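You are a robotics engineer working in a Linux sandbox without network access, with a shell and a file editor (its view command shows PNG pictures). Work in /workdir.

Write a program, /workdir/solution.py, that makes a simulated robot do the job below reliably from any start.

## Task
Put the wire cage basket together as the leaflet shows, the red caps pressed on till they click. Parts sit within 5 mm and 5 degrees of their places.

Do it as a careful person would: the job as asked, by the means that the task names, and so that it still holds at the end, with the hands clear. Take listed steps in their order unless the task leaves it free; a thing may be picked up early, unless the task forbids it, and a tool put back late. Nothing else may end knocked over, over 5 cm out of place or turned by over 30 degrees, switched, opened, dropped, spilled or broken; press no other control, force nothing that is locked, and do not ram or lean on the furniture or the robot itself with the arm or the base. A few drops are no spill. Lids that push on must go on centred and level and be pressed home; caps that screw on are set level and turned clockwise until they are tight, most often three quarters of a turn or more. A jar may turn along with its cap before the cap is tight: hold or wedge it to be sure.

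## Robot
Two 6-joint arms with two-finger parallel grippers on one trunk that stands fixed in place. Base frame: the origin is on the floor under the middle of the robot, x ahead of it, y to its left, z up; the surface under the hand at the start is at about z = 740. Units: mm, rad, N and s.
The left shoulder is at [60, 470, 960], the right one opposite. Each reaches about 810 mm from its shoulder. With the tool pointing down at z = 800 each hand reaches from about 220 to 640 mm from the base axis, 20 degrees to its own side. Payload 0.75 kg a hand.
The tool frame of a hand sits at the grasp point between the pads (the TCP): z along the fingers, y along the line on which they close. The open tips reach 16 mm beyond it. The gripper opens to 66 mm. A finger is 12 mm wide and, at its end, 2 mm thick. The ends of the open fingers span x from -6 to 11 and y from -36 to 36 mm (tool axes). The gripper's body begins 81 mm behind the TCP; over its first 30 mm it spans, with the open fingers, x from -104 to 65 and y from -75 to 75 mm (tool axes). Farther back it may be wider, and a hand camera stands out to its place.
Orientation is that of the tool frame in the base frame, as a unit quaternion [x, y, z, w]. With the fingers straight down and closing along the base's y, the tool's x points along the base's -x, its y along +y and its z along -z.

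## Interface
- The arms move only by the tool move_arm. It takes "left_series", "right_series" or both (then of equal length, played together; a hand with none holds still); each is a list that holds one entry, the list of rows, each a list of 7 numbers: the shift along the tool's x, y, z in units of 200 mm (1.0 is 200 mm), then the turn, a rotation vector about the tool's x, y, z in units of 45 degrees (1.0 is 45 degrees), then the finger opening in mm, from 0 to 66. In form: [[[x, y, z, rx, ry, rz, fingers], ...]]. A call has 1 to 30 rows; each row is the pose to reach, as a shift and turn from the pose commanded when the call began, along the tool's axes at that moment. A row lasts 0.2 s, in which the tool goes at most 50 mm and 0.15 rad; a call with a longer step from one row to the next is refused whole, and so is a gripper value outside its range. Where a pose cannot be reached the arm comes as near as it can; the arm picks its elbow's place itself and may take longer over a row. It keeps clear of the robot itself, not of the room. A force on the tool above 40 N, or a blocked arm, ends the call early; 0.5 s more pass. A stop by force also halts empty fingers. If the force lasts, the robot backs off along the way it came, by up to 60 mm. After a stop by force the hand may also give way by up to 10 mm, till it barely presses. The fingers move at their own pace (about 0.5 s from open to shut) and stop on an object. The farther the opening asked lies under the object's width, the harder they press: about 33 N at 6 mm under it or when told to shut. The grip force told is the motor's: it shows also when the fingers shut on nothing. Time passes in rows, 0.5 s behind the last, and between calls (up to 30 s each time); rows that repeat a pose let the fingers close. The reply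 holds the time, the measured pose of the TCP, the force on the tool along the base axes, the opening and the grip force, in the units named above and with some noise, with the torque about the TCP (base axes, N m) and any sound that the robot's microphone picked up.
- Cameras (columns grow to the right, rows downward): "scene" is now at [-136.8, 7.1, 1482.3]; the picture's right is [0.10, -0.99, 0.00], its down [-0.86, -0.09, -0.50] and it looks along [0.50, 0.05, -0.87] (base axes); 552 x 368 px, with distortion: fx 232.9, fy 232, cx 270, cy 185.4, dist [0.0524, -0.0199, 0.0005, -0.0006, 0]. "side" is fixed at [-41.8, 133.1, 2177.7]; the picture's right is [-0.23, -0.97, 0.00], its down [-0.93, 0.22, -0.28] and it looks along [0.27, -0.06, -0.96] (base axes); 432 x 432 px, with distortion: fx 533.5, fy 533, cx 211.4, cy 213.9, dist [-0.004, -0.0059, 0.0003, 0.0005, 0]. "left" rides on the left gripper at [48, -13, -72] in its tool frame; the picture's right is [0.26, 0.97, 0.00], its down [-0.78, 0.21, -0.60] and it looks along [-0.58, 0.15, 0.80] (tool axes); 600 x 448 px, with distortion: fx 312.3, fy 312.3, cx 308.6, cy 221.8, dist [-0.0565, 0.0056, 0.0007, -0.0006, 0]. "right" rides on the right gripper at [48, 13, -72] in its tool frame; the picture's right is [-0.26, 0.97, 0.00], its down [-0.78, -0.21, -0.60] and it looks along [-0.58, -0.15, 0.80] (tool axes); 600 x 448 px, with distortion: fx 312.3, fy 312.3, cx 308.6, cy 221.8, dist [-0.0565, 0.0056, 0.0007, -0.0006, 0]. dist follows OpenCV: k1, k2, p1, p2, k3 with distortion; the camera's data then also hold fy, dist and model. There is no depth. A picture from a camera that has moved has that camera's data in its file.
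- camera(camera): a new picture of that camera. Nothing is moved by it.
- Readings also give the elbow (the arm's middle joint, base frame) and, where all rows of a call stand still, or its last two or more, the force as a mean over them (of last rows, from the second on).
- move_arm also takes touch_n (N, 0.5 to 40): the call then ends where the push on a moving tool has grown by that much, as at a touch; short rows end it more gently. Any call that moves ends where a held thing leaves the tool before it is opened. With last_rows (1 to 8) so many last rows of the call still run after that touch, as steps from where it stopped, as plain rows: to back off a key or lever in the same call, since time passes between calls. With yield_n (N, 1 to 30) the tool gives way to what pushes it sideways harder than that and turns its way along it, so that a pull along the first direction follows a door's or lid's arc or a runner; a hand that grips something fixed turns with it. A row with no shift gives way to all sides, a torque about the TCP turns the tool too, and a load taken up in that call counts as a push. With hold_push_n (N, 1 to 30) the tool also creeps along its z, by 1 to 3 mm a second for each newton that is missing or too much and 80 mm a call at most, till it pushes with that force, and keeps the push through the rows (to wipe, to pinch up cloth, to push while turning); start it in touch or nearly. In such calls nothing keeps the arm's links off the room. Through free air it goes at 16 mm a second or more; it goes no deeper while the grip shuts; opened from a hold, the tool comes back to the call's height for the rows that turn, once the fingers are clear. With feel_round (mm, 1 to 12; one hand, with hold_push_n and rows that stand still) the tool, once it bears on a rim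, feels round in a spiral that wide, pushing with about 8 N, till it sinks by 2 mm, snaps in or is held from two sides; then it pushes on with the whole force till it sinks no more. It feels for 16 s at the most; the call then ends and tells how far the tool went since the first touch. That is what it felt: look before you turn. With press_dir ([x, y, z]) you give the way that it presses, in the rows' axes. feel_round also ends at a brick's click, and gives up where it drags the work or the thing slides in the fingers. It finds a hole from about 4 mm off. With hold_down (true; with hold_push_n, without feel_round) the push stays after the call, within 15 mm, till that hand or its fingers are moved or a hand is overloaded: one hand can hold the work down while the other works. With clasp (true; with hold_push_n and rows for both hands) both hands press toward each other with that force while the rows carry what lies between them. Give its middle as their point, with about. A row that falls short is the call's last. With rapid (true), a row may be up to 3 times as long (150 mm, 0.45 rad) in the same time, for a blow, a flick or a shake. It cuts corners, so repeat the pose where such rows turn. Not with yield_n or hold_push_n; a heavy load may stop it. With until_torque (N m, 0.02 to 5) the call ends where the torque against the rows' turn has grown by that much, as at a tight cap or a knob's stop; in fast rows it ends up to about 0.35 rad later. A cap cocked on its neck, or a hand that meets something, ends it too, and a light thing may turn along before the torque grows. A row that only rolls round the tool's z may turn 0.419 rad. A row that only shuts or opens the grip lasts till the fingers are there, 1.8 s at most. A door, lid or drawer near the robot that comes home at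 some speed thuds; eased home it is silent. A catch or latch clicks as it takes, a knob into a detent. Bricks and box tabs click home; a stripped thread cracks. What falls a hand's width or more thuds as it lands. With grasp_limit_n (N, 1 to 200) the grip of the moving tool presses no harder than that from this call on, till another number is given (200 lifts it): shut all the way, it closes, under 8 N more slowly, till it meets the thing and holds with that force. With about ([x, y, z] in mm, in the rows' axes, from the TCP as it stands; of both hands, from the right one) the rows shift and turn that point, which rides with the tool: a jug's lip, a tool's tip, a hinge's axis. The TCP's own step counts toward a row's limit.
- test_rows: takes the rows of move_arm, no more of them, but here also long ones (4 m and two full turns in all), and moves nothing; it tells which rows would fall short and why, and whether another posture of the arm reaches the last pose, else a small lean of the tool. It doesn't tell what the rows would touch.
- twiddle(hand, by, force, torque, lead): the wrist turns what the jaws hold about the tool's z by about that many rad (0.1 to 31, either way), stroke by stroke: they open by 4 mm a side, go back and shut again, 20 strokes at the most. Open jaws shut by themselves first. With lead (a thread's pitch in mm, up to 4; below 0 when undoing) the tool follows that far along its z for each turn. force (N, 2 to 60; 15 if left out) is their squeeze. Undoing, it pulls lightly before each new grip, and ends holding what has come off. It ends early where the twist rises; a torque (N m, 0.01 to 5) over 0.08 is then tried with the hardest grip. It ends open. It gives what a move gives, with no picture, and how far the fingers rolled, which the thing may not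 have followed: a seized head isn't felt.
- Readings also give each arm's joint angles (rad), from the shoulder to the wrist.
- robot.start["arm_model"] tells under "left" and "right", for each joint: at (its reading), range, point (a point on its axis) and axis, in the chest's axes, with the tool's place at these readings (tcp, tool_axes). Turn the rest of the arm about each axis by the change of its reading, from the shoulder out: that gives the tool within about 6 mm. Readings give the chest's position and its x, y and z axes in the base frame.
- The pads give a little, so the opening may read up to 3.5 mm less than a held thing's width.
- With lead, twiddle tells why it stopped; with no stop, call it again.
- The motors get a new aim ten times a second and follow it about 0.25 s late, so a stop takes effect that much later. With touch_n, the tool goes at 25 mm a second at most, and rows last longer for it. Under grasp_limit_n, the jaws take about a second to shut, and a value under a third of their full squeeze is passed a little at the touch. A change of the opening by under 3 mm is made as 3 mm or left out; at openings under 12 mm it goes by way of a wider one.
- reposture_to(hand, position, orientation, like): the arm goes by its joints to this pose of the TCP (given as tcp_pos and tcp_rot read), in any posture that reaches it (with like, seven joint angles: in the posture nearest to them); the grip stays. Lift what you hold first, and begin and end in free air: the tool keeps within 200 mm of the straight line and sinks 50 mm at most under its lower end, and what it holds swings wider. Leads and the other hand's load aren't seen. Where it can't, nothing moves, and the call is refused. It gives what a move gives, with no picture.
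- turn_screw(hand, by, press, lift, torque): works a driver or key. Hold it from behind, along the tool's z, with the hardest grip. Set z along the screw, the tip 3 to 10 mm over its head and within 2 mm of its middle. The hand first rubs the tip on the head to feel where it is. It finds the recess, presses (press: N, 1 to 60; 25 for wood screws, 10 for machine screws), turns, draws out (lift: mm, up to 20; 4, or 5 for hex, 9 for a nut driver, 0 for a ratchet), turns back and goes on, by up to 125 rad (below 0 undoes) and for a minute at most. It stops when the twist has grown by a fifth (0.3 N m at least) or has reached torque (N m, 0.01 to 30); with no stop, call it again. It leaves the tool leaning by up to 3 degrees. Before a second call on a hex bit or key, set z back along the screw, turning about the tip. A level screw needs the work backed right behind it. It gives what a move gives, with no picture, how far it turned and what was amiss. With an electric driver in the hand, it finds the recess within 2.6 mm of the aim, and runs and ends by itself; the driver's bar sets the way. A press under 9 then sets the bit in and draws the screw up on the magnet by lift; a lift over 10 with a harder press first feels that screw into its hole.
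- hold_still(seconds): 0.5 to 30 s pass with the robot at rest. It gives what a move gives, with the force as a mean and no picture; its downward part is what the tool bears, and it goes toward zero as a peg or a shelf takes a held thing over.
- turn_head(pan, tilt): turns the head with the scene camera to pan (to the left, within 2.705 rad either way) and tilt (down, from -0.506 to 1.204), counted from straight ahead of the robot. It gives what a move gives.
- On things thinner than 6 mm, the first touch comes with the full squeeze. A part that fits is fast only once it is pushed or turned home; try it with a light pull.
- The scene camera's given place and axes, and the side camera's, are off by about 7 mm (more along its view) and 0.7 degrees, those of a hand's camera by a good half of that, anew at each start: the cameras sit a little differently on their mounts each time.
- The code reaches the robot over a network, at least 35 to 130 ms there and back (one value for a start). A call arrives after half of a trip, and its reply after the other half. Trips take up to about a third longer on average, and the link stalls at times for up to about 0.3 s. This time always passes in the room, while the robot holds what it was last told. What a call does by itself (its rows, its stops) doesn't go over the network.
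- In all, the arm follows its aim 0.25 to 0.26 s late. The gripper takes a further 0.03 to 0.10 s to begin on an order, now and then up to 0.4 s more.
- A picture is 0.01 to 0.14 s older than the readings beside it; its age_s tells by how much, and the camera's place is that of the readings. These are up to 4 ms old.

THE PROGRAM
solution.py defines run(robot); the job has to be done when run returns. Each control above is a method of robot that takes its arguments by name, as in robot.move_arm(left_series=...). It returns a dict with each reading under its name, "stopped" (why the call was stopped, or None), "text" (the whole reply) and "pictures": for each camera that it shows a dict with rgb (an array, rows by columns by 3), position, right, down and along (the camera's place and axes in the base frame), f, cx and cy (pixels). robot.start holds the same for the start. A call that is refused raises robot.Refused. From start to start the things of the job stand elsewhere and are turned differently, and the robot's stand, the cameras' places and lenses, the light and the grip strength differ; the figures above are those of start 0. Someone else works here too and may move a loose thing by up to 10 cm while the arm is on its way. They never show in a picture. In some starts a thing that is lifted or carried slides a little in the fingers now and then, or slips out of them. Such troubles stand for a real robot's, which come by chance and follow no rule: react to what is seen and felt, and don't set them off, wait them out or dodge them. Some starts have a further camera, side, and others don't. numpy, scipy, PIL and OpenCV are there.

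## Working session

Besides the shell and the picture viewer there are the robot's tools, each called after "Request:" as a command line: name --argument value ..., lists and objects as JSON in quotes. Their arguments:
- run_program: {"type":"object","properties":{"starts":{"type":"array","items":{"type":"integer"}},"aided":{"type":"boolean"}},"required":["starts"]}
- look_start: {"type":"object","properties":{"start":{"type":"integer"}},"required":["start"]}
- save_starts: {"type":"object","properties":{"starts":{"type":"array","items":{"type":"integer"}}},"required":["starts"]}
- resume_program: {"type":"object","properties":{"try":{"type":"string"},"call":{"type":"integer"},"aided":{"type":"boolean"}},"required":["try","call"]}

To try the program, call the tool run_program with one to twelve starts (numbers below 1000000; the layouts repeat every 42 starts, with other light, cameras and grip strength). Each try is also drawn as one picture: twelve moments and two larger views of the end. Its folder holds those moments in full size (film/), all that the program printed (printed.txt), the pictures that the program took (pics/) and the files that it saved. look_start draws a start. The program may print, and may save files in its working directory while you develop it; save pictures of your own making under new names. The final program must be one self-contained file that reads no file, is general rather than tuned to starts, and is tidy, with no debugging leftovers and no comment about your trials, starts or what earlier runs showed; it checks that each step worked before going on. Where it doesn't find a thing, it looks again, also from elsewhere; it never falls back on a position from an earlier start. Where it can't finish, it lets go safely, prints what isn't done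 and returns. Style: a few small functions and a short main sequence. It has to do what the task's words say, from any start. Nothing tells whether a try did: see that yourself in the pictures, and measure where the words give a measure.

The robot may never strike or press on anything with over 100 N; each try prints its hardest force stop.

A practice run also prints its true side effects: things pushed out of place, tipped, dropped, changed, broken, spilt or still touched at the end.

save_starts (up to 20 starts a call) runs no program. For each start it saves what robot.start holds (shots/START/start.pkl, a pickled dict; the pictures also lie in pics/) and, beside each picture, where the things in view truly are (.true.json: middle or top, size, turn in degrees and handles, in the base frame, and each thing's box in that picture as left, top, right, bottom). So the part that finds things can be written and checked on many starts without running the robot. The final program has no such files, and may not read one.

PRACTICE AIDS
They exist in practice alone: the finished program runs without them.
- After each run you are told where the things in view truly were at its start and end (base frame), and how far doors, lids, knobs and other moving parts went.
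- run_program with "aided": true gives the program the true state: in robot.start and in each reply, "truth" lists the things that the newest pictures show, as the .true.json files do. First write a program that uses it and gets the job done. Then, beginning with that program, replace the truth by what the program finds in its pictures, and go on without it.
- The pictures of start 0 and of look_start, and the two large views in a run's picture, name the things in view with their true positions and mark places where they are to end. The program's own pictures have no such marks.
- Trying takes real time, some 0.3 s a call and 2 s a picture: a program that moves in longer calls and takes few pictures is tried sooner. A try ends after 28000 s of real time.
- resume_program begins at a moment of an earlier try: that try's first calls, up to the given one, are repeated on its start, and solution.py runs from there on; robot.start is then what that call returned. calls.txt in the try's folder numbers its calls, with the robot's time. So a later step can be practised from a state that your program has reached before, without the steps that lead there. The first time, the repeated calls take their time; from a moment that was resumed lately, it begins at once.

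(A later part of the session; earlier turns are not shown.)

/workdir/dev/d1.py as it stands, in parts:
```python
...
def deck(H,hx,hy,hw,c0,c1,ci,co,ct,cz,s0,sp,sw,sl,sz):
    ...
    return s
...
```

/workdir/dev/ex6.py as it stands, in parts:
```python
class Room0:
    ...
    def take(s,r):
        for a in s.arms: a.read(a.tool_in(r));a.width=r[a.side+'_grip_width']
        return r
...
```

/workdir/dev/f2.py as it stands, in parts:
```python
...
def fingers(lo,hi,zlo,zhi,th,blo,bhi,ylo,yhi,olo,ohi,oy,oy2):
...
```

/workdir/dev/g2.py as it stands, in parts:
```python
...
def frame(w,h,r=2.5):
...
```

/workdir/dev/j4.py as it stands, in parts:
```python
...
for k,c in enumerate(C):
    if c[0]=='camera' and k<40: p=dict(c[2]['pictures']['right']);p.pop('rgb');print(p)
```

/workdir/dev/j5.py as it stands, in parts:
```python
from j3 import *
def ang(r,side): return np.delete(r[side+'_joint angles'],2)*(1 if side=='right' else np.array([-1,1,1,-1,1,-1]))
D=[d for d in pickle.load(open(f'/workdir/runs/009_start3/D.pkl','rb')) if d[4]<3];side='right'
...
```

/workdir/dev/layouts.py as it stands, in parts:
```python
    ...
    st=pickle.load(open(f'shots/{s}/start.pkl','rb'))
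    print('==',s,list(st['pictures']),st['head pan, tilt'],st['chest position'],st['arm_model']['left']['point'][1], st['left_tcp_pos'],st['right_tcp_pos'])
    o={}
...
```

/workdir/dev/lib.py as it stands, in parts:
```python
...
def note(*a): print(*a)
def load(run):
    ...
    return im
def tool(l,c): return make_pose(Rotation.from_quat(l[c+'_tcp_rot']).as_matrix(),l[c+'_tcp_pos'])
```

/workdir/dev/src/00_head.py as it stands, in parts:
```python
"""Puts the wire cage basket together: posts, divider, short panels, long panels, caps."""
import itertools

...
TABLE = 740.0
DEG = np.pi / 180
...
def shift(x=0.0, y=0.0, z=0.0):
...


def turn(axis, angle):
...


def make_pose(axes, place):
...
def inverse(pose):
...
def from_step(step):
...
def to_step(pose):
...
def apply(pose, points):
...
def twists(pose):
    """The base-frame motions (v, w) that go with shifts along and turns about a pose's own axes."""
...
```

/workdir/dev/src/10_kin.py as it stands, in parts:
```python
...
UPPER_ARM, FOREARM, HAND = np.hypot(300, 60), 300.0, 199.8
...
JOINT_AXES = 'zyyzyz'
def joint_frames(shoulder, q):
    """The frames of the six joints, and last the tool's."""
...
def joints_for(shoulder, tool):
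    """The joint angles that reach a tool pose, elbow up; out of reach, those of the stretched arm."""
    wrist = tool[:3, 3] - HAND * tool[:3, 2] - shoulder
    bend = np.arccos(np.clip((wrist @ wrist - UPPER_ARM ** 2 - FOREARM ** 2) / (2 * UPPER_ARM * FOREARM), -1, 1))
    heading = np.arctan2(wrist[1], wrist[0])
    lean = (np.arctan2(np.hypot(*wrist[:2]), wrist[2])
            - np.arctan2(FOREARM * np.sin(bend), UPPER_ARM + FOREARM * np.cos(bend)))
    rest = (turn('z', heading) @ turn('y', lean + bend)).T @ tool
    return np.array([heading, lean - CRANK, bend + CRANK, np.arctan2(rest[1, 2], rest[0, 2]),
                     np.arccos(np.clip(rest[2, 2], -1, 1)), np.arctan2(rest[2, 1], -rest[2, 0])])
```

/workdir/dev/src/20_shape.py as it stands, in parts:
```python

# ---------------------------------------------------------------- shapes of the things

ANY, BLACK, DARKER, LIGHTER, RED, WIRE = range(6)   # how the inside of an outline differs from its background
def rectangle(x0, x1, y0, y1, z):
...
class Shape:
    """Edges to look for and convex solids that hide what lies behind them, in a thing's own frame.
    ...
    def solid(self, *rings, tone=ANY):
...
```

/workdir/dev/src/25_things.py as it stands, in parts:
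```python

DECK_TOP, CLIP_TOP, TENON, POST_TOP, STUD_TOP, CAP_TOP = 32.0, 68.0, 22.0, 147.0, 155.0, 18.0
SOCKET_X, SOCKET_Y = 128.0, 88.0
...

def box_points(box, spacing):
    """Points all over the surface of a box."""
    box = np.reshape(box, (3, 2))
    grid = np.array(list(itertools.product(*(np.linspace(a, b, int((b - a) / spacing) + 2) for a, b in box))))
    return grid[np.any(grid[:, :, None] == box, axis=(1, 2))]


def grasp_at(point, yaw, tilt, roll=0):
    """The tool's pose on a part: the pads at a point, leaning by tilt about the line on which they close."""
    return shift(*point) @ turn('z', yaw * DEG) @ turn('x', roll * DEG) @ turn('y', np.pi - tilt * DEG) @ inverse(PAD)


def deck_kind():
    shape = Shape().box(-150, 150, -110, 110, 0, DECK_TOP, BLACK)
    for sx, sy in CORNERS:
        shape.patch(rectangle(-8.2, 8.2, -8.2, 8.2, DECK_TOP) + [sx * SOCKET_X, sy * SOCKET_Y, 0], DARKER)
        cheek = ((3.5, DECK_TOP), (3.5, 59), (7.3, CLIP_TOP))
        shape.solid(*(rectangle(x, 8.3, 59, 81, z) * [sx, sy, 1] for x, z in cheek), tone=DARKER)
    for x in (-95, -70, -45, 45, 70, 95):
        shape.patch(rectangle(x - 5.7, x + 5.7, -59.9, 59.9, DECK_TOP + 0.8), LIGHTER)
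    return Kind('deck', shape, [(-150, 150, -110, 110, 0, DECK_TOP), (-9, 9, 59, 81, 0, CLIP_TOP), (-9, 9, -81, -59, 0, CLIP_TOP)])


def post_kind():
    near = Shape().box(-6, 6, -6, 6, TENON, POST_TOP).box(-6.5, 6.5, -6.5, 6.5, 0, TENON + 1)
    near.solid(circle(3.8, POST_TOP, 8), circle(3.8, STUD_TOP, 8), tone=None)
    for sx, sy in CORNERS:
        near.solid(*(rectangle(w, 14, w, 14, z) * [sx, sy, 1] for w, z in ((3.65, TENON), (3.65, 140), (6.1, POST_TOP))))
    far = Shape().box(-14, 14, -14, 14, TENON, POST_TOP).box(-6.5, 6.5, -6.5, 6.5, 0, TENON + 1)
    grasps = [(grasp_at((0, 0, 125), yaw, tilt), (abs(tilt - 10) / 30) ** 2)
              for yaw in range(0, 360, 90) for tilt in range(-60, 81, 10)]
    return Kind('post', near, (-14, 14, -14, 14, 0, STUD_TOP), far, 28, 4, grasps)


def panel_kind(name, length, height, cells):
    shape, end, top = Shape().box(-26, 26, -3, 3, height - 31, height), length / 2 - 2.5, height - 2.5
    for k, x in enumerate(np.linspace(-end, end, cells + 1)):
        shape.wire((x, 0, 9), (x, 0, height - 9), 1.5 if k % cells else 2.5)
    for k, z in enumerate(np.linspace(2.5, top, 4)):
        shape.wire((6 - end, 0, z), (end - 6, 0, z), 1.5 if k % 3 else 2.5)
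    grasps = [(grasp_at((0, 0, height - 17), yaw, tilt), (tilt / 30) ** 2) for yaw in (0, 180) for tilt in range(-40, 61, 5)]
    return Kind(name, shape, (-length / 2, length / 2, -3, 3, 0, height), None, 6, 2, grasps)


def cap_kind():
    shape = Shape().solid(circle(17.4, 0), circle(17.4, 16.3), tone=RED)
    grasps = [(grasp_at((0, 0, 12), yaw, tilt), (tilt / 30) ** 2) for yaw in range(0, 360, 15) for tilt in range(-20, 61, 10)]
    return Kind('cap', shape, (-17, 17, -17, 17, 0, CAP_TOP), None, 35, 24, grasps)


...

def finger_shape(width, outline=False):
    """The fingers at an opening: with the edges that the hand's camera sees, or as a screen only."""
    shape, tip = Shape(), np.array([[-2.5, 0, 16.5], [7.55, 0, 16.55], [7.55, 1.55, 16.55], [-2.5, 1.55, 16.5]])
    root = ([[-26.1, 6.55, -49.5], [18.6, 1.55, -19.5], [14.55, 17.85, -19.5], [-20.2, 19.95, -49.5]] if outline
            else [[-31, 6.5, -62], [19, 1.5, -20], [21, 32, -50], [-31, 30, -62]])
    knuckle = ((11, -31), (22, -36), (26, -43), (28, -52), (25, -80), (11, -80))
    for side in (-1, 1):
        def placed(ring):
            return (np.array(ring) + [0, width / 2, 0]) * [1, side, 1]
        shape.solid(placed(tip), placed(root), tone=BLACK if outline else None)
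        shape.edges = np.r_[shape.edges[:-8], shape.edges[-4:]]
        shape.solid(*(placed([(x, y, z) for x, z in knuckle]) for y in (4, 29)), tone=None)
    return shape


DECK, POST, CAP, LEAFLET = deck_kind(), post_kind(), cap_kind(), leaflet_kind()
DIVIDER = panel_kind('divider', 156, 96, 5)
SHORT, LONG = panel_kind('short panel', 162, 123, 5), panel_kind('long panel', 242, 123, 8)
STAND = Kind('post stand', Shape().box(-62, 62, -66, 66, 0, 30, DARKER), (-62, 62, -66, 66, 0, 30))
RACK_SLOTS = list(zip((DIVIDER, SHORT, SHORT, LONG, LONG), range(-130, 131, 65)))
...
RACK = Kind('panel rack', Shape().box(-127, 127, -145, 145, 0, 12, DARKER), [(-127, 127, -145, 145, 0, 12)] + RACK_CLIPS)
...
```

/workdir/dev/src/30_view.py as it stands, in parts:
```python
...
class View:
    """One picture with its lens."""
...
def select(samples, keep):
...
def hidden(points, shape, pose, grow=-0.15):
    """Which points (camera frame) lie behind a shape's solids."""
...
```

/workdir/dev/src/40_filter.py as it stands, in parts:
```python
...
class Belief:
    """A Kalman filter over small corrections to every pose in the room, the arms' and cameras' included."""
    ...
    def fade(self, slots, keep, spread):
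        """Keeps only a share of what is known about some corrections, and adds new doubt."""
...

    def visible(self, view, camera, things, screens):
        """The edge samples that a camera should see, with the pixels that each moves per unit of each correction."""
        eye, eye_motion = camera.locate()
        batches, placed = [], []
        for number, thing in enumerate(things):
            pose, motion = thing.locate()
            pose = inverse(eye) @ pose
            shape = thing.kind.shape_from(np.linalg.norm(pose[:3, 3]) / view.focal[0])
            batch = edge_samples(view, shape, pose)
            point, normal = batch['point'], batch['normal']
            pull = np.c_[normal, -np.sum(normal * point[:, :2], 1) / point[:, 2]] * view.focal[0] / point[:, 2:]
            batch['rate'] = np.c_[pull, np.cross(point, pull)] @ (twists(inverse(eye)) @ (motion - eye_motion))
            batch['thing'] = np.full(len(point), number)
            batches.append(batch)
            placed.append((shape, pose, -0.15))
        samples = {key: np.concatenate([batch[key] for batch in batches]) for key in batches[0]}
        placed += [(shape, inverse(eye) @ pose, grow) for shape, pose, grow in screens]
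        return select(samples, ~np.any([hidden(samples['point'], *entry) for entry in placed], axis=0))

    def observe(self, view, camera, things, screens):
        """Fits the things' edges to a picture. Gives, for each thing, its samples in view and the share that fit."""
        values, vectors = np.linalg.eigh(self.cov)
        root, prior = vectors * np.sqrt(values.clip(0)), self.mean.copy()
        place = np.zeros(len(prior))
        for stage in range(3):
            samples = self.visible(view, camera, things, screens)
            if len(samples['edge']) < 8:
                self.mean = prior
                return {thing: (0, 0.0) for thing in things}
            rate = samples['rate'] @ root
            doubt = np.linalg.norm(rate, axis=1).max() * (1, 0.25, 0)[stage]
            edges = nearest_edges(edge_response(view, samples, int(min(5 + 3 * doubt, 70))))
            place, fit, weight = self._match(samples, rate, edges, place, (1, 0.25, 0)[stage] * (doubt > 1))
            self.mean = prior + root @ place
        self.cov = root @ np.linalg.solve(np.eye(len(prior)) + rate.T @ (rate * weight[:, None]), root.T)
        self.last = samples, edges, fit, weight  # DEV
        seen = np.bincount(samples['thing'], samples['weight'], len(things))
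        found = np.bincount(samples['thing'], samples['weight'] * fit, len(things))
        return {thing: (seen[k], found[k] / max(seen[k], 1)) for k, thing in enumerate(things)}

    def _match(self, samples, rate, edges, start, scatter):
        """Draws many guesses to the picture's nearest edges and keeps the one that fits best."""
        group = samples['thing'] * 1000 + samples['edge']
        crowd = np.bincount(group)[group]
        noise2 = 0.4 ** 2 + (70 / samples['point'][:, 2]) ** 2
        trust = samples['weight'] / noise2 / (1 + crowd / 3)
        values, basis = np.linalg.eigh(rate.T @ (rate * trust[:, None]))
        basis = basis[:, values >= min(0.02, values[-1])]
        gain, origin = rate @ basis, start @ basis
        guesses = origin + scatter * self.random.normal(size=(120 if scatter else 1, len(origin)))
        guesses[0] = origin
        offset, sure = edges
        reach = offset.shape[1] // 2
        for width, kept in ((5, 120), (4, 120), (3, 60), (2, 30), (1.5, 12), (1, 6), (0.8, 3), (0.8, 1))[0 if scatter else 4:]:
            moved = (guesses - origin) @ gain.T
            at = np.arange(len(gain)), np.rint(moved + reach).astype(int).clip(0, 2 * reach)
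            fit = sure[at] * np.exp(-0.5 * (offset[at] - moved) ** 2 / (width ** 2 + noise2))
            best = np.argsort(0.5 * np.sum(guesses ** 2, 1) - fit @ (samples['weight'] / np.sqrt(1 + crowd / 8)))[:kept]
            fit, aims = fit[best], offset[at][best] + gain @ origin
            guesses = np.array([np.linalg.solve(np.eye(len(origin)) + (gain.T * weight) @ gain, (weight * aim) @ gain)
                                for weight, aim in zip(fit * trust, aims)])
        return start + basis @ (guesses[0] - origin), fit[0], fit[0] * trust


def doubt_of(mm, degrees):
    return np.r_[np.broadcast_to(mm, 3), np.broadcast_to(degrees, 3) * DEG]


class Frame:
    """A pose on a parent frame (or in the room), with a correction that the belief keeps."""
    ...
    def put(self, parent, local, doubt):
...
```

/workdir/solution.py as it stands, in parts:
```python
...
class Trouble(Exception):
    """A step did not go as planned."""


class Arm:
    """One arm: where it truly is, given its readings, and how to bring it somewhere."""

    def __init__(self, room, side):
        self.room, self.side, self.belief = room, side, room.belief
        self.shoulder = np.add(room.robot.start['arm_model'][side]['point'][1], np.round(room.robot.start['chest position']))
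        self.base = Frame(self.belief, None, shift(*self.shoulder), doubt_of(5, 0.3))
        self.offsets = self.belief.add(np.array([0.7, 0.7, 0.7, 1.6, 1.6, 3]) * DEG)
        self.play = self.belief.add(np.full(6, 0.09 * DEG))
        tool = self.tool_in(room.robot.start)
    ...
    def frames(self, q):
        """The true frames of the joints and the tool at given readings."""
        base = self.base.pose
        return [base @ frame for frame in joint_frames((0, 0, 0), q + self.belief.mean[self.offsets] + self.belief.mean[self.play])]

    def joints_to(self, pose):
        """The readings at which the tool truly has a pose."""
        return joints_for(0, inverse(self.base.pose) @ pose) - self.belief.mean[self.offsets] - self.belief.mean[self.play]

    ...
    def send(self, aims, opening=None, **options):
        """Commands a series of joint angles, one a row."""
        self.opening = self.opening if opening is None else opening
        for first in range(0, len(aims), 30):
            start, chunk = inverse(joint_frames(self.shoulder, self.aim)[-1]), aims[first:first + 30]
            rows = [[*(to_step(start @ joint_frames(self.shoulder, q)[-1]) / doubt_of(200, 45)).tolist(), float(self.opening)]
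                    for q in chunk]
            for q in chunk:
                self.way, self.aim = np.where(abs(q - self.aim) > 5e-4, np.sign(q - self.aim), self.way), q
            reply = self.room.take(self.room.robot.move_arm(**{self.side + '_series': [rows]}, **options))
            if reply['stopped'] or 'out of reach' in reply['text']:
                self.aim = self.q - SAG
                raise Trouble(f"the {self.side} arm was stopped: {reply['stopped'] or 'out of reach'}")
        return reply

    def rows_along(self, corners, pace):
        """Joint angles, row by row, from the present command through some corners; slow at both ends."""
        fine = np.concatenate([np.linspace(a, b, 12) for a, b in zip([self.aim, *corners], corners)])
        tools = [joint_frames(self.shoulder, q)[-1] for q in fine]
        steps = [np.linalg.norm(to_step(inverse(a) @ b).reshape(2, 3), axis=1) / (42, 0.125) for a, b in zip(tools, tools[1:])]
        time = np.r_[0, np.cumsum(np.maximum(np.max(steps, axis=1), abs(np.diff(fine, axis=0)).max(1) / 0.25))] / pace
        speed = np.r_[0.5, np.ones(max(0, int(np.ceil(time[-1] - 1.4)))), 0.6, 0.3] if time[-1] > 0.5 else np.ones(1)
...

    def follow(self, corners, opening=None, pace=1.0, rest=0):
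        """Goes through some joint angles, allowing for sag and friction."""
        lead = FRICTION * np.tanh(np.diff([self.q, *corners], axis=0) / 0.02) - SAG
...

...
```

```bash
cd /workdir/dev
python3 - <<'E'
import re
p='/workdir/dev/src/10_kin.py';s=open(p).read()
s+='''

def joint_twists(frames, point):
    """How a point that rides with the tool shifts, and how the tool turns, per radian of each joint."""
    axes = np.array([frame[:3, 'xyz'.index(axis)] for frame, axis in zip(frames, JOINT_AXES)])
    return np.c_[np.cross(axes, point - np.array(frames)[:6, :3, 3]), axes].T


def miss(pose, goal, point):
    """The shift of a point that rides with a pose, and the turn, that bring the pose to a goal."""
    motion = goal @ inverse(pose)
    return np.r_[apply(motion, point) - point, to_step(motion)[3:]]
'''
open(p,'w').write(s)
p='/workdir/dev/src/25_things.py';s=open(p).read()
a=s.index('DECK_TOP, CLIP_TOP');b=s.index('def deck_kind')
s=s[:a]+'''
def box_points(box, spacing):
    """Points all over the surface of a box (x0, x1, y0, y1, z0, z1)."""
    box = np.reshape(box, (3, 2))
    grid = np.array(list(itertools.product(*(np.linspace(a, b, int((b - a) / spacing) + 2) for a, b in box))))
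    return grid[np.any(grid[:, :, None] == box, axis=(1, 2))]


class Boxes:
    """Boxes to keep clear of, given as pairs of a pose and the boxes in its frame."""

    def __init__(self, placed):
        pairs = [(inverse(pose), box) for pose, boxes in placed for box in np.reshape(boxes, (-1, 3, 2))]
        self.axes = np.float32([pose[:3, :3] for pose, box in pairs])
        self.middle = np.float32([box.mean(1) - pose[:3, 3] for pose, box in pairs])[..., None]
        self.half = np.float32([np.diff(box) / 2 for pose, box in pairs])

    def clearance(self, points):
        return (abs(self.axes @ np.float32(points).T - self.middle) - self.half).max(1).min()


# ---------------------------------------------------------------- the hand

PAD = shift(2.5, 0, 7)   # the middle of the pads in the tool frame
HAND_BULK = [(-26, 20, -77, 77, -104, -79), (-114, 22, -25, 25, -142, -94), (20, 68, -24, 24, -100, -76),
             (-38, 38, -38, 38, -230, -140)]
HAND_POINTS = np.concatenate([box_points(box, 24) for box in HAND_BULK])
FINGER_RINGS = [rectangle(-3, 8, 0, 2, 16.5), rectangle(-17, 19, 1.5, 17, -20), rectangle(-31, 28, 4, 28, -50),
                rectangle(-27, 25, 4, 28, -80)]
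FINGER_POINTS = np.concatenate([np.linspace(a, b, 4) for a, b in zip(FINGER_RINGS, FINGER_RINGS[1:])]).reshape(-1, 3)


def on_fingers(points, width):
    return [(np.array(points) + [0, width / 2, 0]) * [1, side, 1] for side in (-1, 1)]


def hand_points(width):
    return np.concatenate([HAND_POINTS, *on_fingers(FINGER_POINTS, width)])


def hand_bulk(width):
    slices = [finger[k:k + 8] for finger in on_fingers(FINGER_POINTS, width) for k in (0, 4, 8, 16, 20)]
    slices += on_fingers(FINGER_POINTS[24:], width)
    return HAND_BULK + [np.c_[piece.min(0), piece.max(0)].ravel() for piece in slices]


@functools.cache
def finger_shape(width, outline=False):
    """The fingers at an opening: with the edges that the hand's camera sees, or as a screen only."""
    shape, tip = Shape(), [[-2.5, 0, 16.5], [7.55, 0, 16.55], [7.55, 1.55, 16.55], [-2.5, 1.55, 16.5]]
    root = ([[-26.1, 6.55, -49.5], [18.6, 1.55, -19.5], [14.55, 17.85, -19.5], [-20.2, 19.95, -49.5]] if outline
            else [[-31, 6.5, -62], [19, 1.5, -20], [21, 32, -50], [-31, 30, -62]])
    knuckle = [[(x, y, z) for x, z in ((11, -31), (22, -36), (26, -43), (28, -52), (25, -80), (11, -80))] for y in (4, 29)]
    for rings in on_fingers([tip, root], width):
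        shape.solid(*rings, tone=BLACK if outline else None)
        shape.edges = np.r_[shape.edges[:-8], shape.edges[-4:]]
    for rings in on_fingers(knuckle, width):
        shape.solid(*rings, tone=None)
    return shape


def grasp_at(point, yaw, tilt, roll=0):
    """The tool's pose with the pads at a point: pointing down, but for a tilt about the line on which they close
    and a roll of that line."""
    return shift(*point) @ turn('z', yaw * DEG) @ turn('x', roll * DEG) @ turn('y', np.pi - tilt * DEG) @ inverse(PAD)


# ---------------------------------------------------------------- the things

DECK_TOP, CLIP_TOP, TENON, POST_TOP, STUD_TOP, CAP_TOP = 32.0, 68.0, 22.0, 147.0, 155.0, 18.0
SOCKET_X, SOCKET_Y = 128.0, 88.0
CORNERS = list(itertools.product((-1, 1), repeat=2))


class Kind:
    """A sort of thing: its shapes from near and far, its bulk as boxes, and its grasps, each with a cost.

    Its twins are the turns that leave it the same.
    """

    def __init__(self, name, near, bulk, far=None, width=0, twins=2, grasps=()):
        self.name, self.near, self.far, self.width = name, near, far or near, width
        self.bulk = np.reshape(bulk, (-1, 3, 2)).astype(float)
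        self.middle = self.bulk[0].mean(1)
        self.twins = [turn('z', 2 * np.pi * k / twins) for k in range(twins)]
        self.points = box_points(self.bulk[0], 16)
        own = Boxes([(np.eye(4), bulk)])
        self.grasps = [(grasp, cost) for grasp, cost in grasps if own.clearance(apply(grasp, HAND_POINTS)) > 5]

    def shape_from(self, mm_per_pixel):
        return self.near if mm_per_pixel < 1.7 else self.far


'''+s[b:]
a=s.index('def finger_shape(width, outline=False):\n    """The fingers at an opening: with the edges that the hand\'s camera sees, or as a screen only."""\n    shape, tip = Shape(), np.array');b=s.index('DECK, POST, CAP, LEAFLET')
s=s[:a]+s[b:]
s=s.replace('''    grasps = [(grasp_at((0, 0, 125), yaw, tilt), (abs(tilt - 10) / 30) ** 2)
              for yaw in range(0, 360, 90) for tilt in range(-60, 81, 10)]
''','''    grasps = [(grasp_at((0, 0, z), 0, tilt), ((tilt - 20) / 45) ** 2) for z in (125, 80) for tilt in range(-80, 81, 10)]
''')
s=s.replace('''    grasps = [(grasp_at((0, 0, height - 17), yaw, tilt), (tilt / 30) ** 2) for yaw in (0, 180) for tilt in range(-40, 61, 5)]
''','''    grasps = [(grasp_at((0, 0, height - 14), 0, tilt), (tilt / 45) ** 2) for tilt in range(-40, 41, 8)]
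    spots = [x for x in np.linspace(-end, end, 2 * cells + 1)[1::2] if 40 < abs(x) < 70]
    grasps += [(grasp_at((x - 8 * np.sin(tilt * DEG), 0, top), 0, tilt, roll), 2 + (tilt / 40) ** 2 + (roll / 50) ** 2)
               for x in spots for tilt in range(-36, 37, 12) for roll in range(-72, 73, 12)]
''')
s=s.replace('''    grasps = [(grasp_at((0, 0, 12), yaw, tilt), (tilt / 30) ** 2) for yaw in range(0, 360, 15) for tilt in range(-20, 61, 10)]
''','''    grasps = [(grasp_at((0, 0, 13), 0, tilt), (tilt / 40) ** 2) for tilt in range(-40, 61, 10)]
''')
open(p,'w').write(s)
p='/workdir/dev/src/00_head.py';s=open(p).read()
s=s.replace('import itertools','import functools\nimport itertools');open(p,'w').write(s)
p='/workdir/dev/src/20_shape.py';s=open(p).read()
s=s.replace('- shapes of the things','- shapes');open(p,'w').write(s)
p='/workdir/dev/src/40_filter.py';s=open(p).read()
s=s.replace('''        values, vectors = np.linalg.eigh(self.cov)
        root, prior = vectors * np.sqrt(values.clip(0)), self.mean.copy()
''','''        root, prior = self.root(), self.mean.copy()
''')
s=s.replace('''        self.cov = root @ np.linalg.solve(np.eye(len(prior)) + rate.T @ (rate * weight[:, None]), root.T)
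''','''        self.cov = narrowed(root, rate, weight)
''')
s=s.replace('''    def visible(self''','''    def root(self):
        values, vectors = np.linalg.eigh(self.cov)
        return vectors * np.sqrt(values.clip(0))

    def visible(self''')
s=s.replace('''        return select(samples, ~np.any([hidden(samples['point'], *entry) for entry in placed], axis=0))
''','''        samples = select(samples, ~np.any([hidden(samples['point'], *entry) for entry in placed], axis=0))
        group = samples['thing'] * 1000 + samples['edge']
        crowd, noise2 = np.bincount(group)[group], 0.4 ** 2 + (70 / samples['point'][:, 2]) ** 2
        return dict(samples, noise2=noise2, trust=samples['weight'] / noise2 / (1 + crowd / 3),
                    vote=samples['weight'] / np.sqrt(1 + crowd / 8))
''')
s=s.replace('''        group = samples['thing'] * 1000 + samples['edge']
        crowd = np.bincount(group)[group]
        noise2 = 0.4 ** 2 + (70 / samples['point'][:, 2]) ** 2
        trust = samples['weight'] / noise2 / (1 + crowd / 3)
''','''        noise2, trust = samples['noise2'], samples['trust']
''')
s=s.replace("fit @ (samples['weight'] / np.sqrt(1 + crowd / 8)))","fit @ samples['vote'])")
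s=s.replace('''def doubt_of(''','''def narrowed(root, rate, weight):
    """The covariance that is left after some measurements."""
    return root @ np.linalg.solve(np.eye(len(root)) + rate.T @ (rate * weight[:, None]), root.T)


def doubt_of(''')
open(p,'w').write(s)
E
cat > src/50_arm.py <<'E'


# ---------------------------------------------------------------- the arms

OPEN = 66.0
PARKED = np.array([0, -0.4, 1.6, 0, 0.5, 0])
JOINT_LIMITS = np.array([(-1.7, 1.7), (-1.2, 1.2), (0.3, 2.6), (-2.8, 2.8), (0.2, 2.15), (-3.08, 3.08)]).T
SAG = np.array([0, 0.019, 0.005, 0, 0.004, 0])                      # a joint rests so far beyond its command
FRICTION = np.array([0.0015, 0.011, 0.008, 0.002, 0.003, 0.002])    # and so far short of it in the way it last went
STIFFNESS = np.array([150, 200, 150, 50, 40, 10]) * 1e3             # N mm a radian
LINK_BULK = [(1, (-85, 35, -45, 45, 0, UPPER_ARM + 25)), (2, (-28, 28, -40, 40, -20, FOREARM))]
LINK_POINTS = [(link, box_points(box, 45)) for link, box in LINK_BULK]
ARM_SCREENS = [(link, Shape().box(*box, tone=None)) for link, box in LINK_BULK + [(6, box) for box in HAND_BULK]]


class Trouble(Exception):
    """A step did not go as planned."""


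class Arm:
    """One arm: where it truly is, given its readings, and how to bring it somewhere."""

    def __init__(self, room, side):
        start = room.robot.start
        self.room, self.side, self.belief = room, side, room.belief
        self.shoulder = np.add(start['arm_model'][side]['point'][1], np.round(start['chest position']))
        self.base = Frame(self.belief, None, shift(*self.shoulder), doubt_of(5, 0.3))
        self.offsets = self.belief.add(np.array([0.7, 0.7, 0.7, 1.6, 1.6, 3]) * DEG)
        self.play = self.belief.add(np.full(6, 0.09 * DEG))
        self.q, self.sag, self.opening, self.load = PARKED, SAG, OPEN, None
        self.take(start)
        self.aim, self.in_step = self.q - SAG, False
        self.lens = View(start['pictures'][side])
        self.camera = Frame(self.belief, self, inverse(self.told(self.q)) @ self.lens.told, doubt_of((3.5, 3.5, 6), 0.4))
        self.pads = Frame(self.belief, self, PAD, doubt_of(0, 0))

    def told(self, q):
        return joint_frames(self.shoulder, q)[-1]

    def take(self, reply):
        mirror = np.array([-1, 1, 1, -1, 1, -1]) if self.side == 'left' else 1
        q = (np.delete(reply[self.side + '_joint angles'], 2) + 0.0008) * mirror
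        self.read(q, make_pose(Rotation.from_quat(reply[self.side + '_tcp_rot']).as_matrix(), reply[self.side + '_tcp_pos']))
        self.width = reply[self.side + '_grip_width']

    def read(self, q, tool, spread=0.0006):
        """Refines coarse joint angles by the reading of the tool's pose."""
        frames, scale = joint_frames(self.shoulder, q), spread / doubt_of(0.15, 0.05)
        rate = joint_twists(frames, tool[:3, 3]) * scale[:, None]
        q = q + np.linalg.solve(np.eye(6) + rate.T @ rate, rate.T @ (miss(frames[-1], tool, tool[:3, 3]) * scale))
        keep = np.exp(-abs(q - self.q) / 0.15)
        self.belief.fade(self.play, keep, 0.09 * DEG * np.sqrt(1 - keep ** 2))
        self.q = q

    @property
    def errors(self):
        return self.belief.mean[self.offsets] + self.belief.mean[self.play]

    def frames(self, q):
        """The true frames of the joints and the tool at given readings."""
        return self.base.pose @ np.array(joint_frames((0, 0, 0), q + self.errors))

    def joints_to(self, pose):
        """The readings at which the tool truly has a pose."""
        return joints_for(0, inverse(self.base.pose) @ pose) - self.errors

    @property
    def pose(self):
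        return self.frames(self.q)[-1]

    def locate(self):
        frames, motion = self.frames(self.q), self.base.locate()[1]
        motion[:, self.offsets] = motion[:, self.play] = joint_twists(frames, 0)
        return frames[-1], motion

    def points(self, q, riding):
        """Points on the arm's links, and some that ride with the tool, at given readings."""
        frames = self.frames(q)
        return np.concatenate([apply(frames[link], points) for link, points in LINK_POINTS + [(6, riding)]])

    def bulk(self):
        frames = self.frames(self.q)
        return [(frames[link], boxes) for link, boxes in LINK_BULK + [(6, hand_bulk(self.width))]]

    def screens(self, own_camera):
        frames = self.frames(self.q)
        body = [] if own_camera else [(shape, frames[link], 3) for link, shape in ARM_SCREENS]
        return body + [(finger_shape(round(self.width)), frames[6], 1 if own_camera else 2.5)]

    def reposture(self, q):
        """Goes to joint angles outright; after that the commanded pose, which rows count from, is known."""
        tool = self.told(q)
        self.room.take(self.room.robot.reposture_to(
            hand=self.side, position=tool[:3, 3].tolist(), like=np.insert(q, 2, 0).tolist(),
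            orientation=Rotation.from_matrix(tool[:3, :3]).as_quat().tolist()))
        self.aim, self.in_step = q, True

    def send(self, aims, opening=None):
        """Commands a series of joint angles, one a row."""
        self.opening = float(self.opening if opening is None else opening)
        for first in range(0, len(aims), 30):
            start, chunk = inverse(self.told(self.aim)), aims[first:first + 30]
            rows = [(to_step(start @ self.told(q)) / doubt_of(200, 45)).tolist() + [self.opening] for q in chunk]
            reply = self.room.take(self.room.robot.move_arm(**{self.side + '_series': [rows]}))
            self.aim = chunk[-1]
            if reply['stopped'] or 'out of reach' in reply['text']:
                self.aim, self.in_step = self.q - SAG, False
                raise Trouble(f"the {self.side} arm was stopped: {reply['stopped'] or 'out of reach'}")
        return reply

    def rows_along(self, corners, pace):
        """Joint angles, row by row, from the present command through some corners; slow at both ends."""
        if np.any(corners < JOINT_LIMITS[0] - 0.05) or np.any(corners > JOINT_LIMITS[1] + 0.02):
            raise Trouble(f'out of the {self.side} arm\'s reach')
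        fine = np.concatenate([np.linspace(a, b, 12) for a, b in zip([self.aim, *corners], corners)])
        tools = [self.told(q) for q in fine]
        steps = [np.linalg.norm(to_step(inverse(a) @ b).reshape(2, 3), axis=1) / (42, 0.125) for a, b in zip(tools, tools[1:])]
        time = np.r_[0, np.cumsum(np.maximum(np.max(steps, axis=1), abs(np.diff(fine, axis=0)).max(1) / 0.25))] / pace
        speed = np.r_[0.5, np.ones(max(0, int(np.ceil(time[-1] - 1.4)))), 0.6, 0.3] if time[-1] > 0.5 else np.ones(1)
        return list(np.array([np.interp(np.cumsum(speed) / speed.sum() * time[-1], time, angle) for angle in fine.T]).T)

    def follow(self, corners, opening=None, pace=1.0, rest=1):
        """Goes through some joint angles, allowing for sag and friction."""
        self.sag = SAG
        rows = self.rows_along(corners + FRICTION * np.tanh(np.diff([self.q, *corners], axis=0) / 0.008) - SAG, pace)
        return self.send(rows + rows[-1:] * rest, opening)

    def glide(self, pose, opening=None, pace=0.4):
        """Goes straight to a true pose."""
        here = self.pose
        step = to_step(inverse(here) @ pose)
        shares = np.linspace(0, 1, int(np.linalg.norm(step[:3]) / 20) + 2)[1:]
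        return self.follow([self.joints_to(here @ from_step(share * step)) for share in shares], opening, pace)

    def nudge(self, pose, point):
        """One short step to a true pose, most exact at a point. The stickiest joints stay still where they can."""
        frames, slack = self.frames(self.q), doubt_of((0.2, 0.2, 1.2), (0.7, 0.7, 0.2))
        rate, wanted = joint_twists(frames, point) / slack[:, None], miss(frames[-1], pose, point) / slack
        step = self.joints_to(pose) - self.q
        for moving in ([1, 1, 0, 1, 1, 1], [1, 0, 0, 1, 1, 1]):
            fewer = np.linalg.lstsq(rate * moving, wanted, rcond=1e-4)[0] * moving
            if np.linalg.norm(rate @ fewer - wanted) < 1:
                step = fewer
        goal = self.q + step
        rows = self.rows_along([goal - self.sag + FRICTION * np.tanh(step / 0.001)], 0.3)
        self.send(rows + rows[-1:])
        self.sag = np.clip(self.sag + 0.5 * (self.q - goal) * (step != 0), SAG - 0.02, SAG + 0.02)

    def press(self, q, force, point, sway=0.0):
        """Bears down at a point, from given joint angles; with sway, the point is led round a spiral that wide."""
        rate = joint_twists(self.frames(q), point)
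        give = -rate[2] * force / STIFFNESS
        aim = q - self.sag + give + FRICTION * np.tanh(give / 0.002)
        rows = self.rows_along([aim], 0.2)
        if sway:
            angles = np.linspace(0, 6 * np.pi, 22)[1:]
            spiral = sway * np.sqrt(angles / angles[-1]) * [np.cos(angles), np.sin(angles)]
            rows += list(aim + (np.linalg.pinv(rate[:2] * [1, 0, 0, 1, 1, 0]) @ spiral).T)
        return self.send(rows + [aim] * 2)

    def grip(self, opening):
        return self.send([self.aim] * 2, opening)
E
cat > src/60_room.py <<'E'


# ---------------------------------------------------------------- the room

class Room:
    """The robot, the things, and the belief that ties them together."""

    def __init__(self, robot):
        self.robot, self.belief = robot, Belief()
        self.arms = [Arm(self, 'left'), Arm(self, 'right')]
        self.head = Frame(self.belief, None, np.eye(4), doubt_of((6, 6, 10), 0.7))
        self.things, self.wall = [], 760.0

    def take(self, reply):
        for arm in self.arms:
            arm.take(reply)
        return reply

    def add(self, kind, parent, local, doubt):
        self.things.append(Frame(self.belief, parent, local, doubt, kind))
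        return self.things[-1]

    def all(self, kind):
        return [thing for thing in self.things if thing.kind is kind]

    def other(self, arm):
        return self.arms[arm is self.arms[0]]

    def screens(self, viewer):
        return [screen for arm in self.arms for screen in arm.screens(arm is viewer)]

    def picture(self, arm=None):
        """A picture from an arm's camera, or else from the head's."""
        name = arm.side if arm else 'scene'
        view = View(self.robot.camera(camera=name)['pictures'][name])
        if arm:
            arm.read(arm.q, view.told @ inverse(arm.camera.local), 0.002)
        else:
            self.head.local = view.told
        return view

    def look(self, arm=None):
        """Takes a picture and learns from it. Gives, for each thing, its samples in view and the share that fit."""
        return self.belief.observe(self.picture(arm), arm.camera if arm else self.head, self.things, self.screens(arm))

    def obstacles(self, but=(), arm=None):
        """The table, the wall, the robot's stand and the things, and one arm if it is given."""
        fixed = [(0, 2000, -2000, 2000, 0, TABLE), (self.wall, 2000, -2000, 2000, 0, 2000), (-900, 185, -900, 900, 0, 835)]
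        things = [(thing.pose, thing.kind.bulk) for thing in self.things if thing not in but]
        return Boxes([(np.eye(4), fixed)] + things + (arm.bulk() if arm else []))


def gauge_camera(room, arm):
    """Learns where a hand's camera sits from the outlines of its fingers."""
    for opening in (24, OPEN):
        arm.grip(opening)
        arm.pads.put(arm, np.eye(4), doubt_of(0.15, 0.05))
        arm.pads.kind = Kind('fingers', finger_shape(arm.width, True), HAND_BULK)
        room.belief.observe(room.picture(arm), arm.camera, [arm.pads], [])
E
cat > src/70_plan.py <<'E'


# ---------------------------------------------------------------- planning

STAND_OFF = 55.0


def strain(q):
    """The cost of a posture: none well inside the joints' ranges, endless at their ends."""
    room = np.minimum(q - JOINT_LIMITS[0], JOINT_LIMITS[1] - q) - [0, 0.05, 0.2, 0, 0.05, 0.1]
    return np.inf if room.min() < 0 else 5 * np.sum(np.maximum(1 - room / [0.1, 0.15, 0.5, 0.3, 0.2, 0.2], 0) ** 2)


def crowding(clearance, enough=12.0):
    return np.inf if clearance < 1.5 else 4 * max(1 - clearance / enough, 0) ** 2


def opening_for(kind):
    return min(kind.width + 24, OPEN)


def spare_room(arm, corners, riding, obstacles):
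    """By how much a route is clearer than it should be; near its ends it may be tight."""
    route = np.concatenate([np.linspace(a, b, int(np.abs((b - a) * [30, 30, 25, 12, 14, 7]).max()) + 2)
                            for a, b in zip(corners, corners[1:])])
    points = np.array([arm.points(q, riding) for q in route])
    gone = np.r_[0, np.cumsum(np.linalg.norm(np.diff(points, axis=0), axis=2).max(1))]
    clear = np.array([obstacles.clearance(cloud) for cloud in points])
    return np.min(clear - np.minimum(28, np.minimum(clear[0] + gone / 5, clear[-1] + (gone[-1] - gone) / 5) - 3))


def travel(room, arm, goal, opening=None):
    """Goes to some joint angles, over or round whatever is in the way."""
    riding = hand_points(max(arm.width, opening or 0))
    if arm.load:
        riding = np.r_[riding, apply(inverse(arm.pose) @ arm.load.pose, arm.load.kind.points)]
    obstacles, rise = room.obstacles([arm.load], room.other(arm)), np.array([0, -1, 0.3, 0, 0.4, 0])
    lifts = sorted(itertools.product((0, 0.15, 0.35, 0.6), repeat=2), key=sum)
    routes = [[arm.q + first * rise, goal + last * rise] for first, last in lifts]
    routes += [[first, PARKED + 0.3 * rise, last] for first, last in routes[::5]]
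    best = -np.inf, None
    for vias in routes:
        corners = [*np.clip(vias, *JOINT_LIMITS), goal]
        best = max(best, (spare_room(arm, [arm.q] + corners, riding, obstacles), corners), key=lambda entry: entry[0])
        if best[0] >= 0:
            break
    if best[0] < 0: note('tight route', arm.side, best[0])  # DEV
    if best[0] < -18:
        raise Trouble(f'no free way for the {arm.side} arm')
    corners = [q for q, before in zip(best[1], [arm.q] + best[1]) if np.any(q != before)]
    arm.follow(corners or [goal], opening, 0.8 if arm.load else 1.0, rest=2)


def park(room, arm):
    if abs(arm.q - PARKED).max() > 0.15:
        travel(room, arm, PARKED)
    if not arm.in_step:
        arm.reposture(PARKED)


def rate_grasp(arm, kind, grasp, pose, lift, obstacles):
    """The cost of holding a part at a pose and a lift above it, and the twin of that pose that is best for it."""
    best, riding = (np.inf, None), hand_points(opening_for(kind))
    for twin in kind.twins:
        tool = pose @ twin @ grasp
        cost = strain(arm.joints_to(shift(z=lift) @ tool))
        if cost < best[0]:
            near, back = arm.joints_to(tool), arm.joints_to(tool @ shift(z=-STAND_OFF))
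            cost = max(cost, strain(near), strain(back) / 2)
        if cost < best[0]:
            cost += crowding(min(obstacles.clearance(arm.points(q, riding)) for q in (near, (near + back) / 2, back)))
        if cost < best[0]:
            best = cost, twin
    return best


def rate_grasps(room, arm, part, pose, lift):
    """Each grasp's cost and best twin."""
    obstacles = room.obstacles([part])
    return [rate_grasp(arm, part.kind, grasp, pose, lift, obstacles) for grasp, _ in part.kind.grasps]


def gazes(room, arm, target, obstacles):
    """Postures from which an arm's camera has a point in the free part of its picture."""
    heading = np.arctan2(*(target - arm.shoulder)[1::-1]) / DEG
    for distance, swing, tilt in itertools.product((180, 250, 340, 450), (0, -35, 35, -70, 70), (25, 0, 50)):
        seen = apply(arm.camera.local, np.array([0, -0.28, 0.96]) * distance)
        q = arm.joints_to(grasp_at(target, heading + swing, tilt) @ PAD @ shift(*-seen))
        if strain(q) < 4 and obstacles.clearance(arm.points(q, hand_points(OPEN))) > 35:
            yield q


def relative_motion(thing, other, points):
    """How points move with one thing against another, per unit of each of the belief's corrections."""
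    motion = thing.locate()[1] - other.locate()[1]
    return np.concatenate([twists(shift(*-point))[:3] @ motion for point in points])


def watch(room, arm, target, motion, obstacles):
    """Looks at a point from where the picture tells most about some motion."""
    belief, here, root = room.belief, arm.q, room.belief.root()

    def doubt_left(q):
        arm.q = q
        samples = belief.visible(arm.lens, arm.camera, room.things, room.screens(arm))
        arm.q = here
        return np.sum(motion @ narrowed(root, samples['rate'] @ root, samples['trust'] / 3) * motion)

    postures = list(itertools.islice(gazes(room, arm, target, obstacles), 16))
    if postures:
        travel(room, arm, min(postures, key=doubt_left), OPEN)
    return room.look(arm)
E
cat > plantest.py <<'E'
exec(open('/workdir/dev/lib.py').read())
import json
class Fake:
    def __init__(s,n): s.start=pickle.load(open(f'/workdir/shots/{n}/start.pkl','rb'))
def truths(n):
    o={}
    for f in glob.glob(f'/workdir/shots/{n}/**/*.true.json',recursive=True):
        t=json.load(open(f));t=t['things'] if isinstance(t,dict) else t
        for x in t: o[x['name'],tuple(x['centre'])]=x
    return list(o.values())
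def fake_room(n):
    room=Room(Fake(n));T=truths(n);z=doubt_of(0.1,0.1)
    for t in T:
        P=shift(*t['centre'][:2],TABLE)@turn('z',t.get('yaw',0)*DEG)
        for key,kind in (('deck',DECK),('stand',STAND),('rack',RACK),('post cap',CAP)):
            if key in t['name']: room.add(kind,None,P,z)
        if t['name']=='leaflet': room.add(LEAFLET,None,P@shift(0,-96,0),z);room.wall=t['centre'][0]+90
    for s in room.all(STAND):
        for sx,sy in CORNERS: room.add(POST,s,shift(36*sx,40*sy,8),z)
    for s in room.all(RACK):
        for k,y in RACK_SLOTS: room.add(k,s,shift(0,y,12),z)
    if not room.all(LEAFLET): room.wall=950
    for a in room.arms: a.q=PARKED
    return room
if __name__=='__main__':
  print([len(k.grasps) for k in (POST,CAP,DIVIDER,SHORT,LONG)])
  def show(room,part,pose,lift):
    out=[]
    for a in room.arms:
        R=rate_grasps(room,a,part,pose,lift);c=[r[0]+g[1] for r,g in zip(R,part.kind.grasps)];k=np.argmin(c);g=part.kind.grasps[k][0]
        out.append('   -   ' if c[k]==np.inf else f"{c[k]:3.0f}{'w' if abs((g@PAD)[0,3])>20 else '/'}{np.arccos(-g[2,2])/DEG:<3.0f}")
    return ''.join(out)+'|'
  for n in map(int,sys.argv[1:]):
    t=time.time();room=fake_room(n);deck=room.all(DECK)[0];z=doubt_of(.1,.1);s=''
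    far=lambda L:sorted(L,key=lambda l:-(deck.pose@l)[0,3])
    for kind,lift,seats in ((POST,35,[shift(128*a,88*b,10) for a,b in CORNERS]),(DIVIDER,50,[shift(0,0,32)@turn('z',np.pi/2)]),(SHORT,137,[shift(a,0,32)@turn('z',np.pi/2) for a in (-128,128)]),(LONG,137,[shift(0,a,32) for a in (-88,88)])):
        for k,l in enumerate(far(seats)):
            p=room.add(kind,deck,l,z)
            if k<2: s+=show(room,p,p.pose,lift)
        s+='|'
    for r in room.all(RACK):
        P=[p for p in room.things if p.parent is r];[room.things.remove(p) for p in P[:-1]];s+='rack'+show(room,P[-1],P[-1].pose,50)
    c=max(room.all(CAP),key=lambda c:c.pose[0,3]);s+='cap'+show(room,c,c.pose,30)[7:]
    print(f'{n:2}',s,round(time.time()-t,1))
E
python3 plantest.py 0 1 2 5 6 8 10 14 17 19 22 25 26 28 31 33 35 36 38 39
```

```text
[34, 11, 193, 193, 193]
 0   0/20    -   |   -     0/20 ||  0/24   1/32 ||  0/8    6w60 |  6w61   0/8  ||  3w38   3w38 |  2w12   2w12 ||rack  0/0     -   |cap  2/10 | 1.4
 1   6/70   0/40 |  0/20    -   ||  0/8    2w27 ||  5w49   1/32 |  0/0     -   ||  2w27   4w52 |  2w0    2w27 ||rack  0/0     -   |cap  4/30 | 1.2
 2    -      -   |   -     0/30 ||  3w33   0/24 ||   -     6w60 |  1/32   0/16 ||  3w33   3w42 |  8w52   2w12 ||rack  2w24    -   |cap  6/40 | 0.9
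 5   3/70   0/40 |  0/20    -   ||  0/16   2/40 ||  5w61   1/32 |  0/0     -   ||  2w27   4w61 |  2w0    2w27 ||rack  0/0     -   |cap  2/0  | 1.3
 6   1/60   2/70 |  0/20    -   ||  0/8    2w27 ||  2/40    -   |  0/8    1/32 ||  3w36   2w27 |  2w0    4w52 ||rack  0/0     -   |cap  3/30 | 1.1
 8    -     0/40 |  0/40    -   ||  3w27   1/40 ||   -     0/24 |  1/32    -   ||  5w52   4w61 |  2w27   2w17 ||rack  1/24    -   |cap  2/0  | 0.9
10    -     0/50 |  5/70    -   ||  5w49   1/40 ||   -     1/32 |  5w63    -   ||   -     5w72 |  3w42   2w27 ||cap   -   | 0.5
14    -     5/70 |  0/40    -   ||  2w27   4w42 ||   -     5w66 |  1/32    -   ||  4w61    -   |  2w27   3w42 ||rack  3w24    -   |cap  6/40 | 0.7
17    -     6/70 |  0/20    -   ||  0/16   5w49 ||  5w61   5w63 |  0/8     -   ||  3w38    -   |  2w0    3w42 ||rack  2w12    -   |cap  2/0  | 1.1
19   0/40    -   |   -     0/40 ||  2/40   2/40 ||  0/24    -   |   -     0/24 ||  4w61   4w61 |  2w27   2w27 ||rack  2w24    -   |cap  2/0  | 1.1
22   0/20    -   |  1/70    -   ||  0/8    6w57 ||  0/8     -   |  3/40   5w52 ||  3w38    -   |  2w0    4w49 ||rack  2w12    -   |cap  2/0  | 1.3
25   0/40    -   |   -     0/20 ||  2w27   1/32 ||  1/32   6w60 |   -     0/8  ||  4w61   3w38 |  2w27   2w12 ||rack  0/16    -   |cap  2/0  | 1.2
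26    -     0/40 |  0/50    -   ||  3w33   2/40 ||   -     1/32 |  1/32    -   ||  7w61   4w61 |  3w27   2w27 ||rack  2w24    -   |cap  9/40 | 0.8
28   0/50   1/60 |   -     0/20 ||  3w33   0/0  ||  1/32   4w42 |   -     0/0  ||  6w52   2w27 |  3w33   2w0  ||rack  1/32    -   |cap  4/30 | 1.2
31    -     0/30 |  0/20    -   ||  2/40   1/40 ||  8w60   0/24 |  0/16   9w60 ||  3w42   4w49 |  2w17   2w17 ||rack  0/0     -   |cap  2/0  | 1.2
33   1/60    -   |   -     0/20 ||  3w42   0/8  ||  2/40   5w52 |   -     0/0  ||   -     3w36 |  3w33   2w0  ||rack  0/24    -   |cap  6/30 | 1.1
35    -     0/40 |  0/30    -   ||  1/40   2/40 || 11w60   0/24 |  0/24    -   ||  4w61   4w61 |  2w17   2w17 ||rack  0/0     -   |cap  2/10 | 1.1
36   1/60    -   |   -     0/40 ||  3w33   3w27 ||  2/40    -   |   -     1/32 ||   -     4w52 |  3w36   2w27 ||cap  3/30 | 0.6
38   0/30    -   |   -     0/30 ||  2/40   1/32 ||  0/24   7w60 |   -     0/16 ||  4w61   3w42 |  2w17   2w17 ||rack  0/0     -   |cap   -   | 1.1
39   1/60   4/70 |   -     0/20 ||  2/40   0/8  ||   -     5w49 |  1/32   0/0  ||  2w27   2w27 |  5w61   2w0  ||rack  0/24    -   |cap  3/20 | 1.2
```

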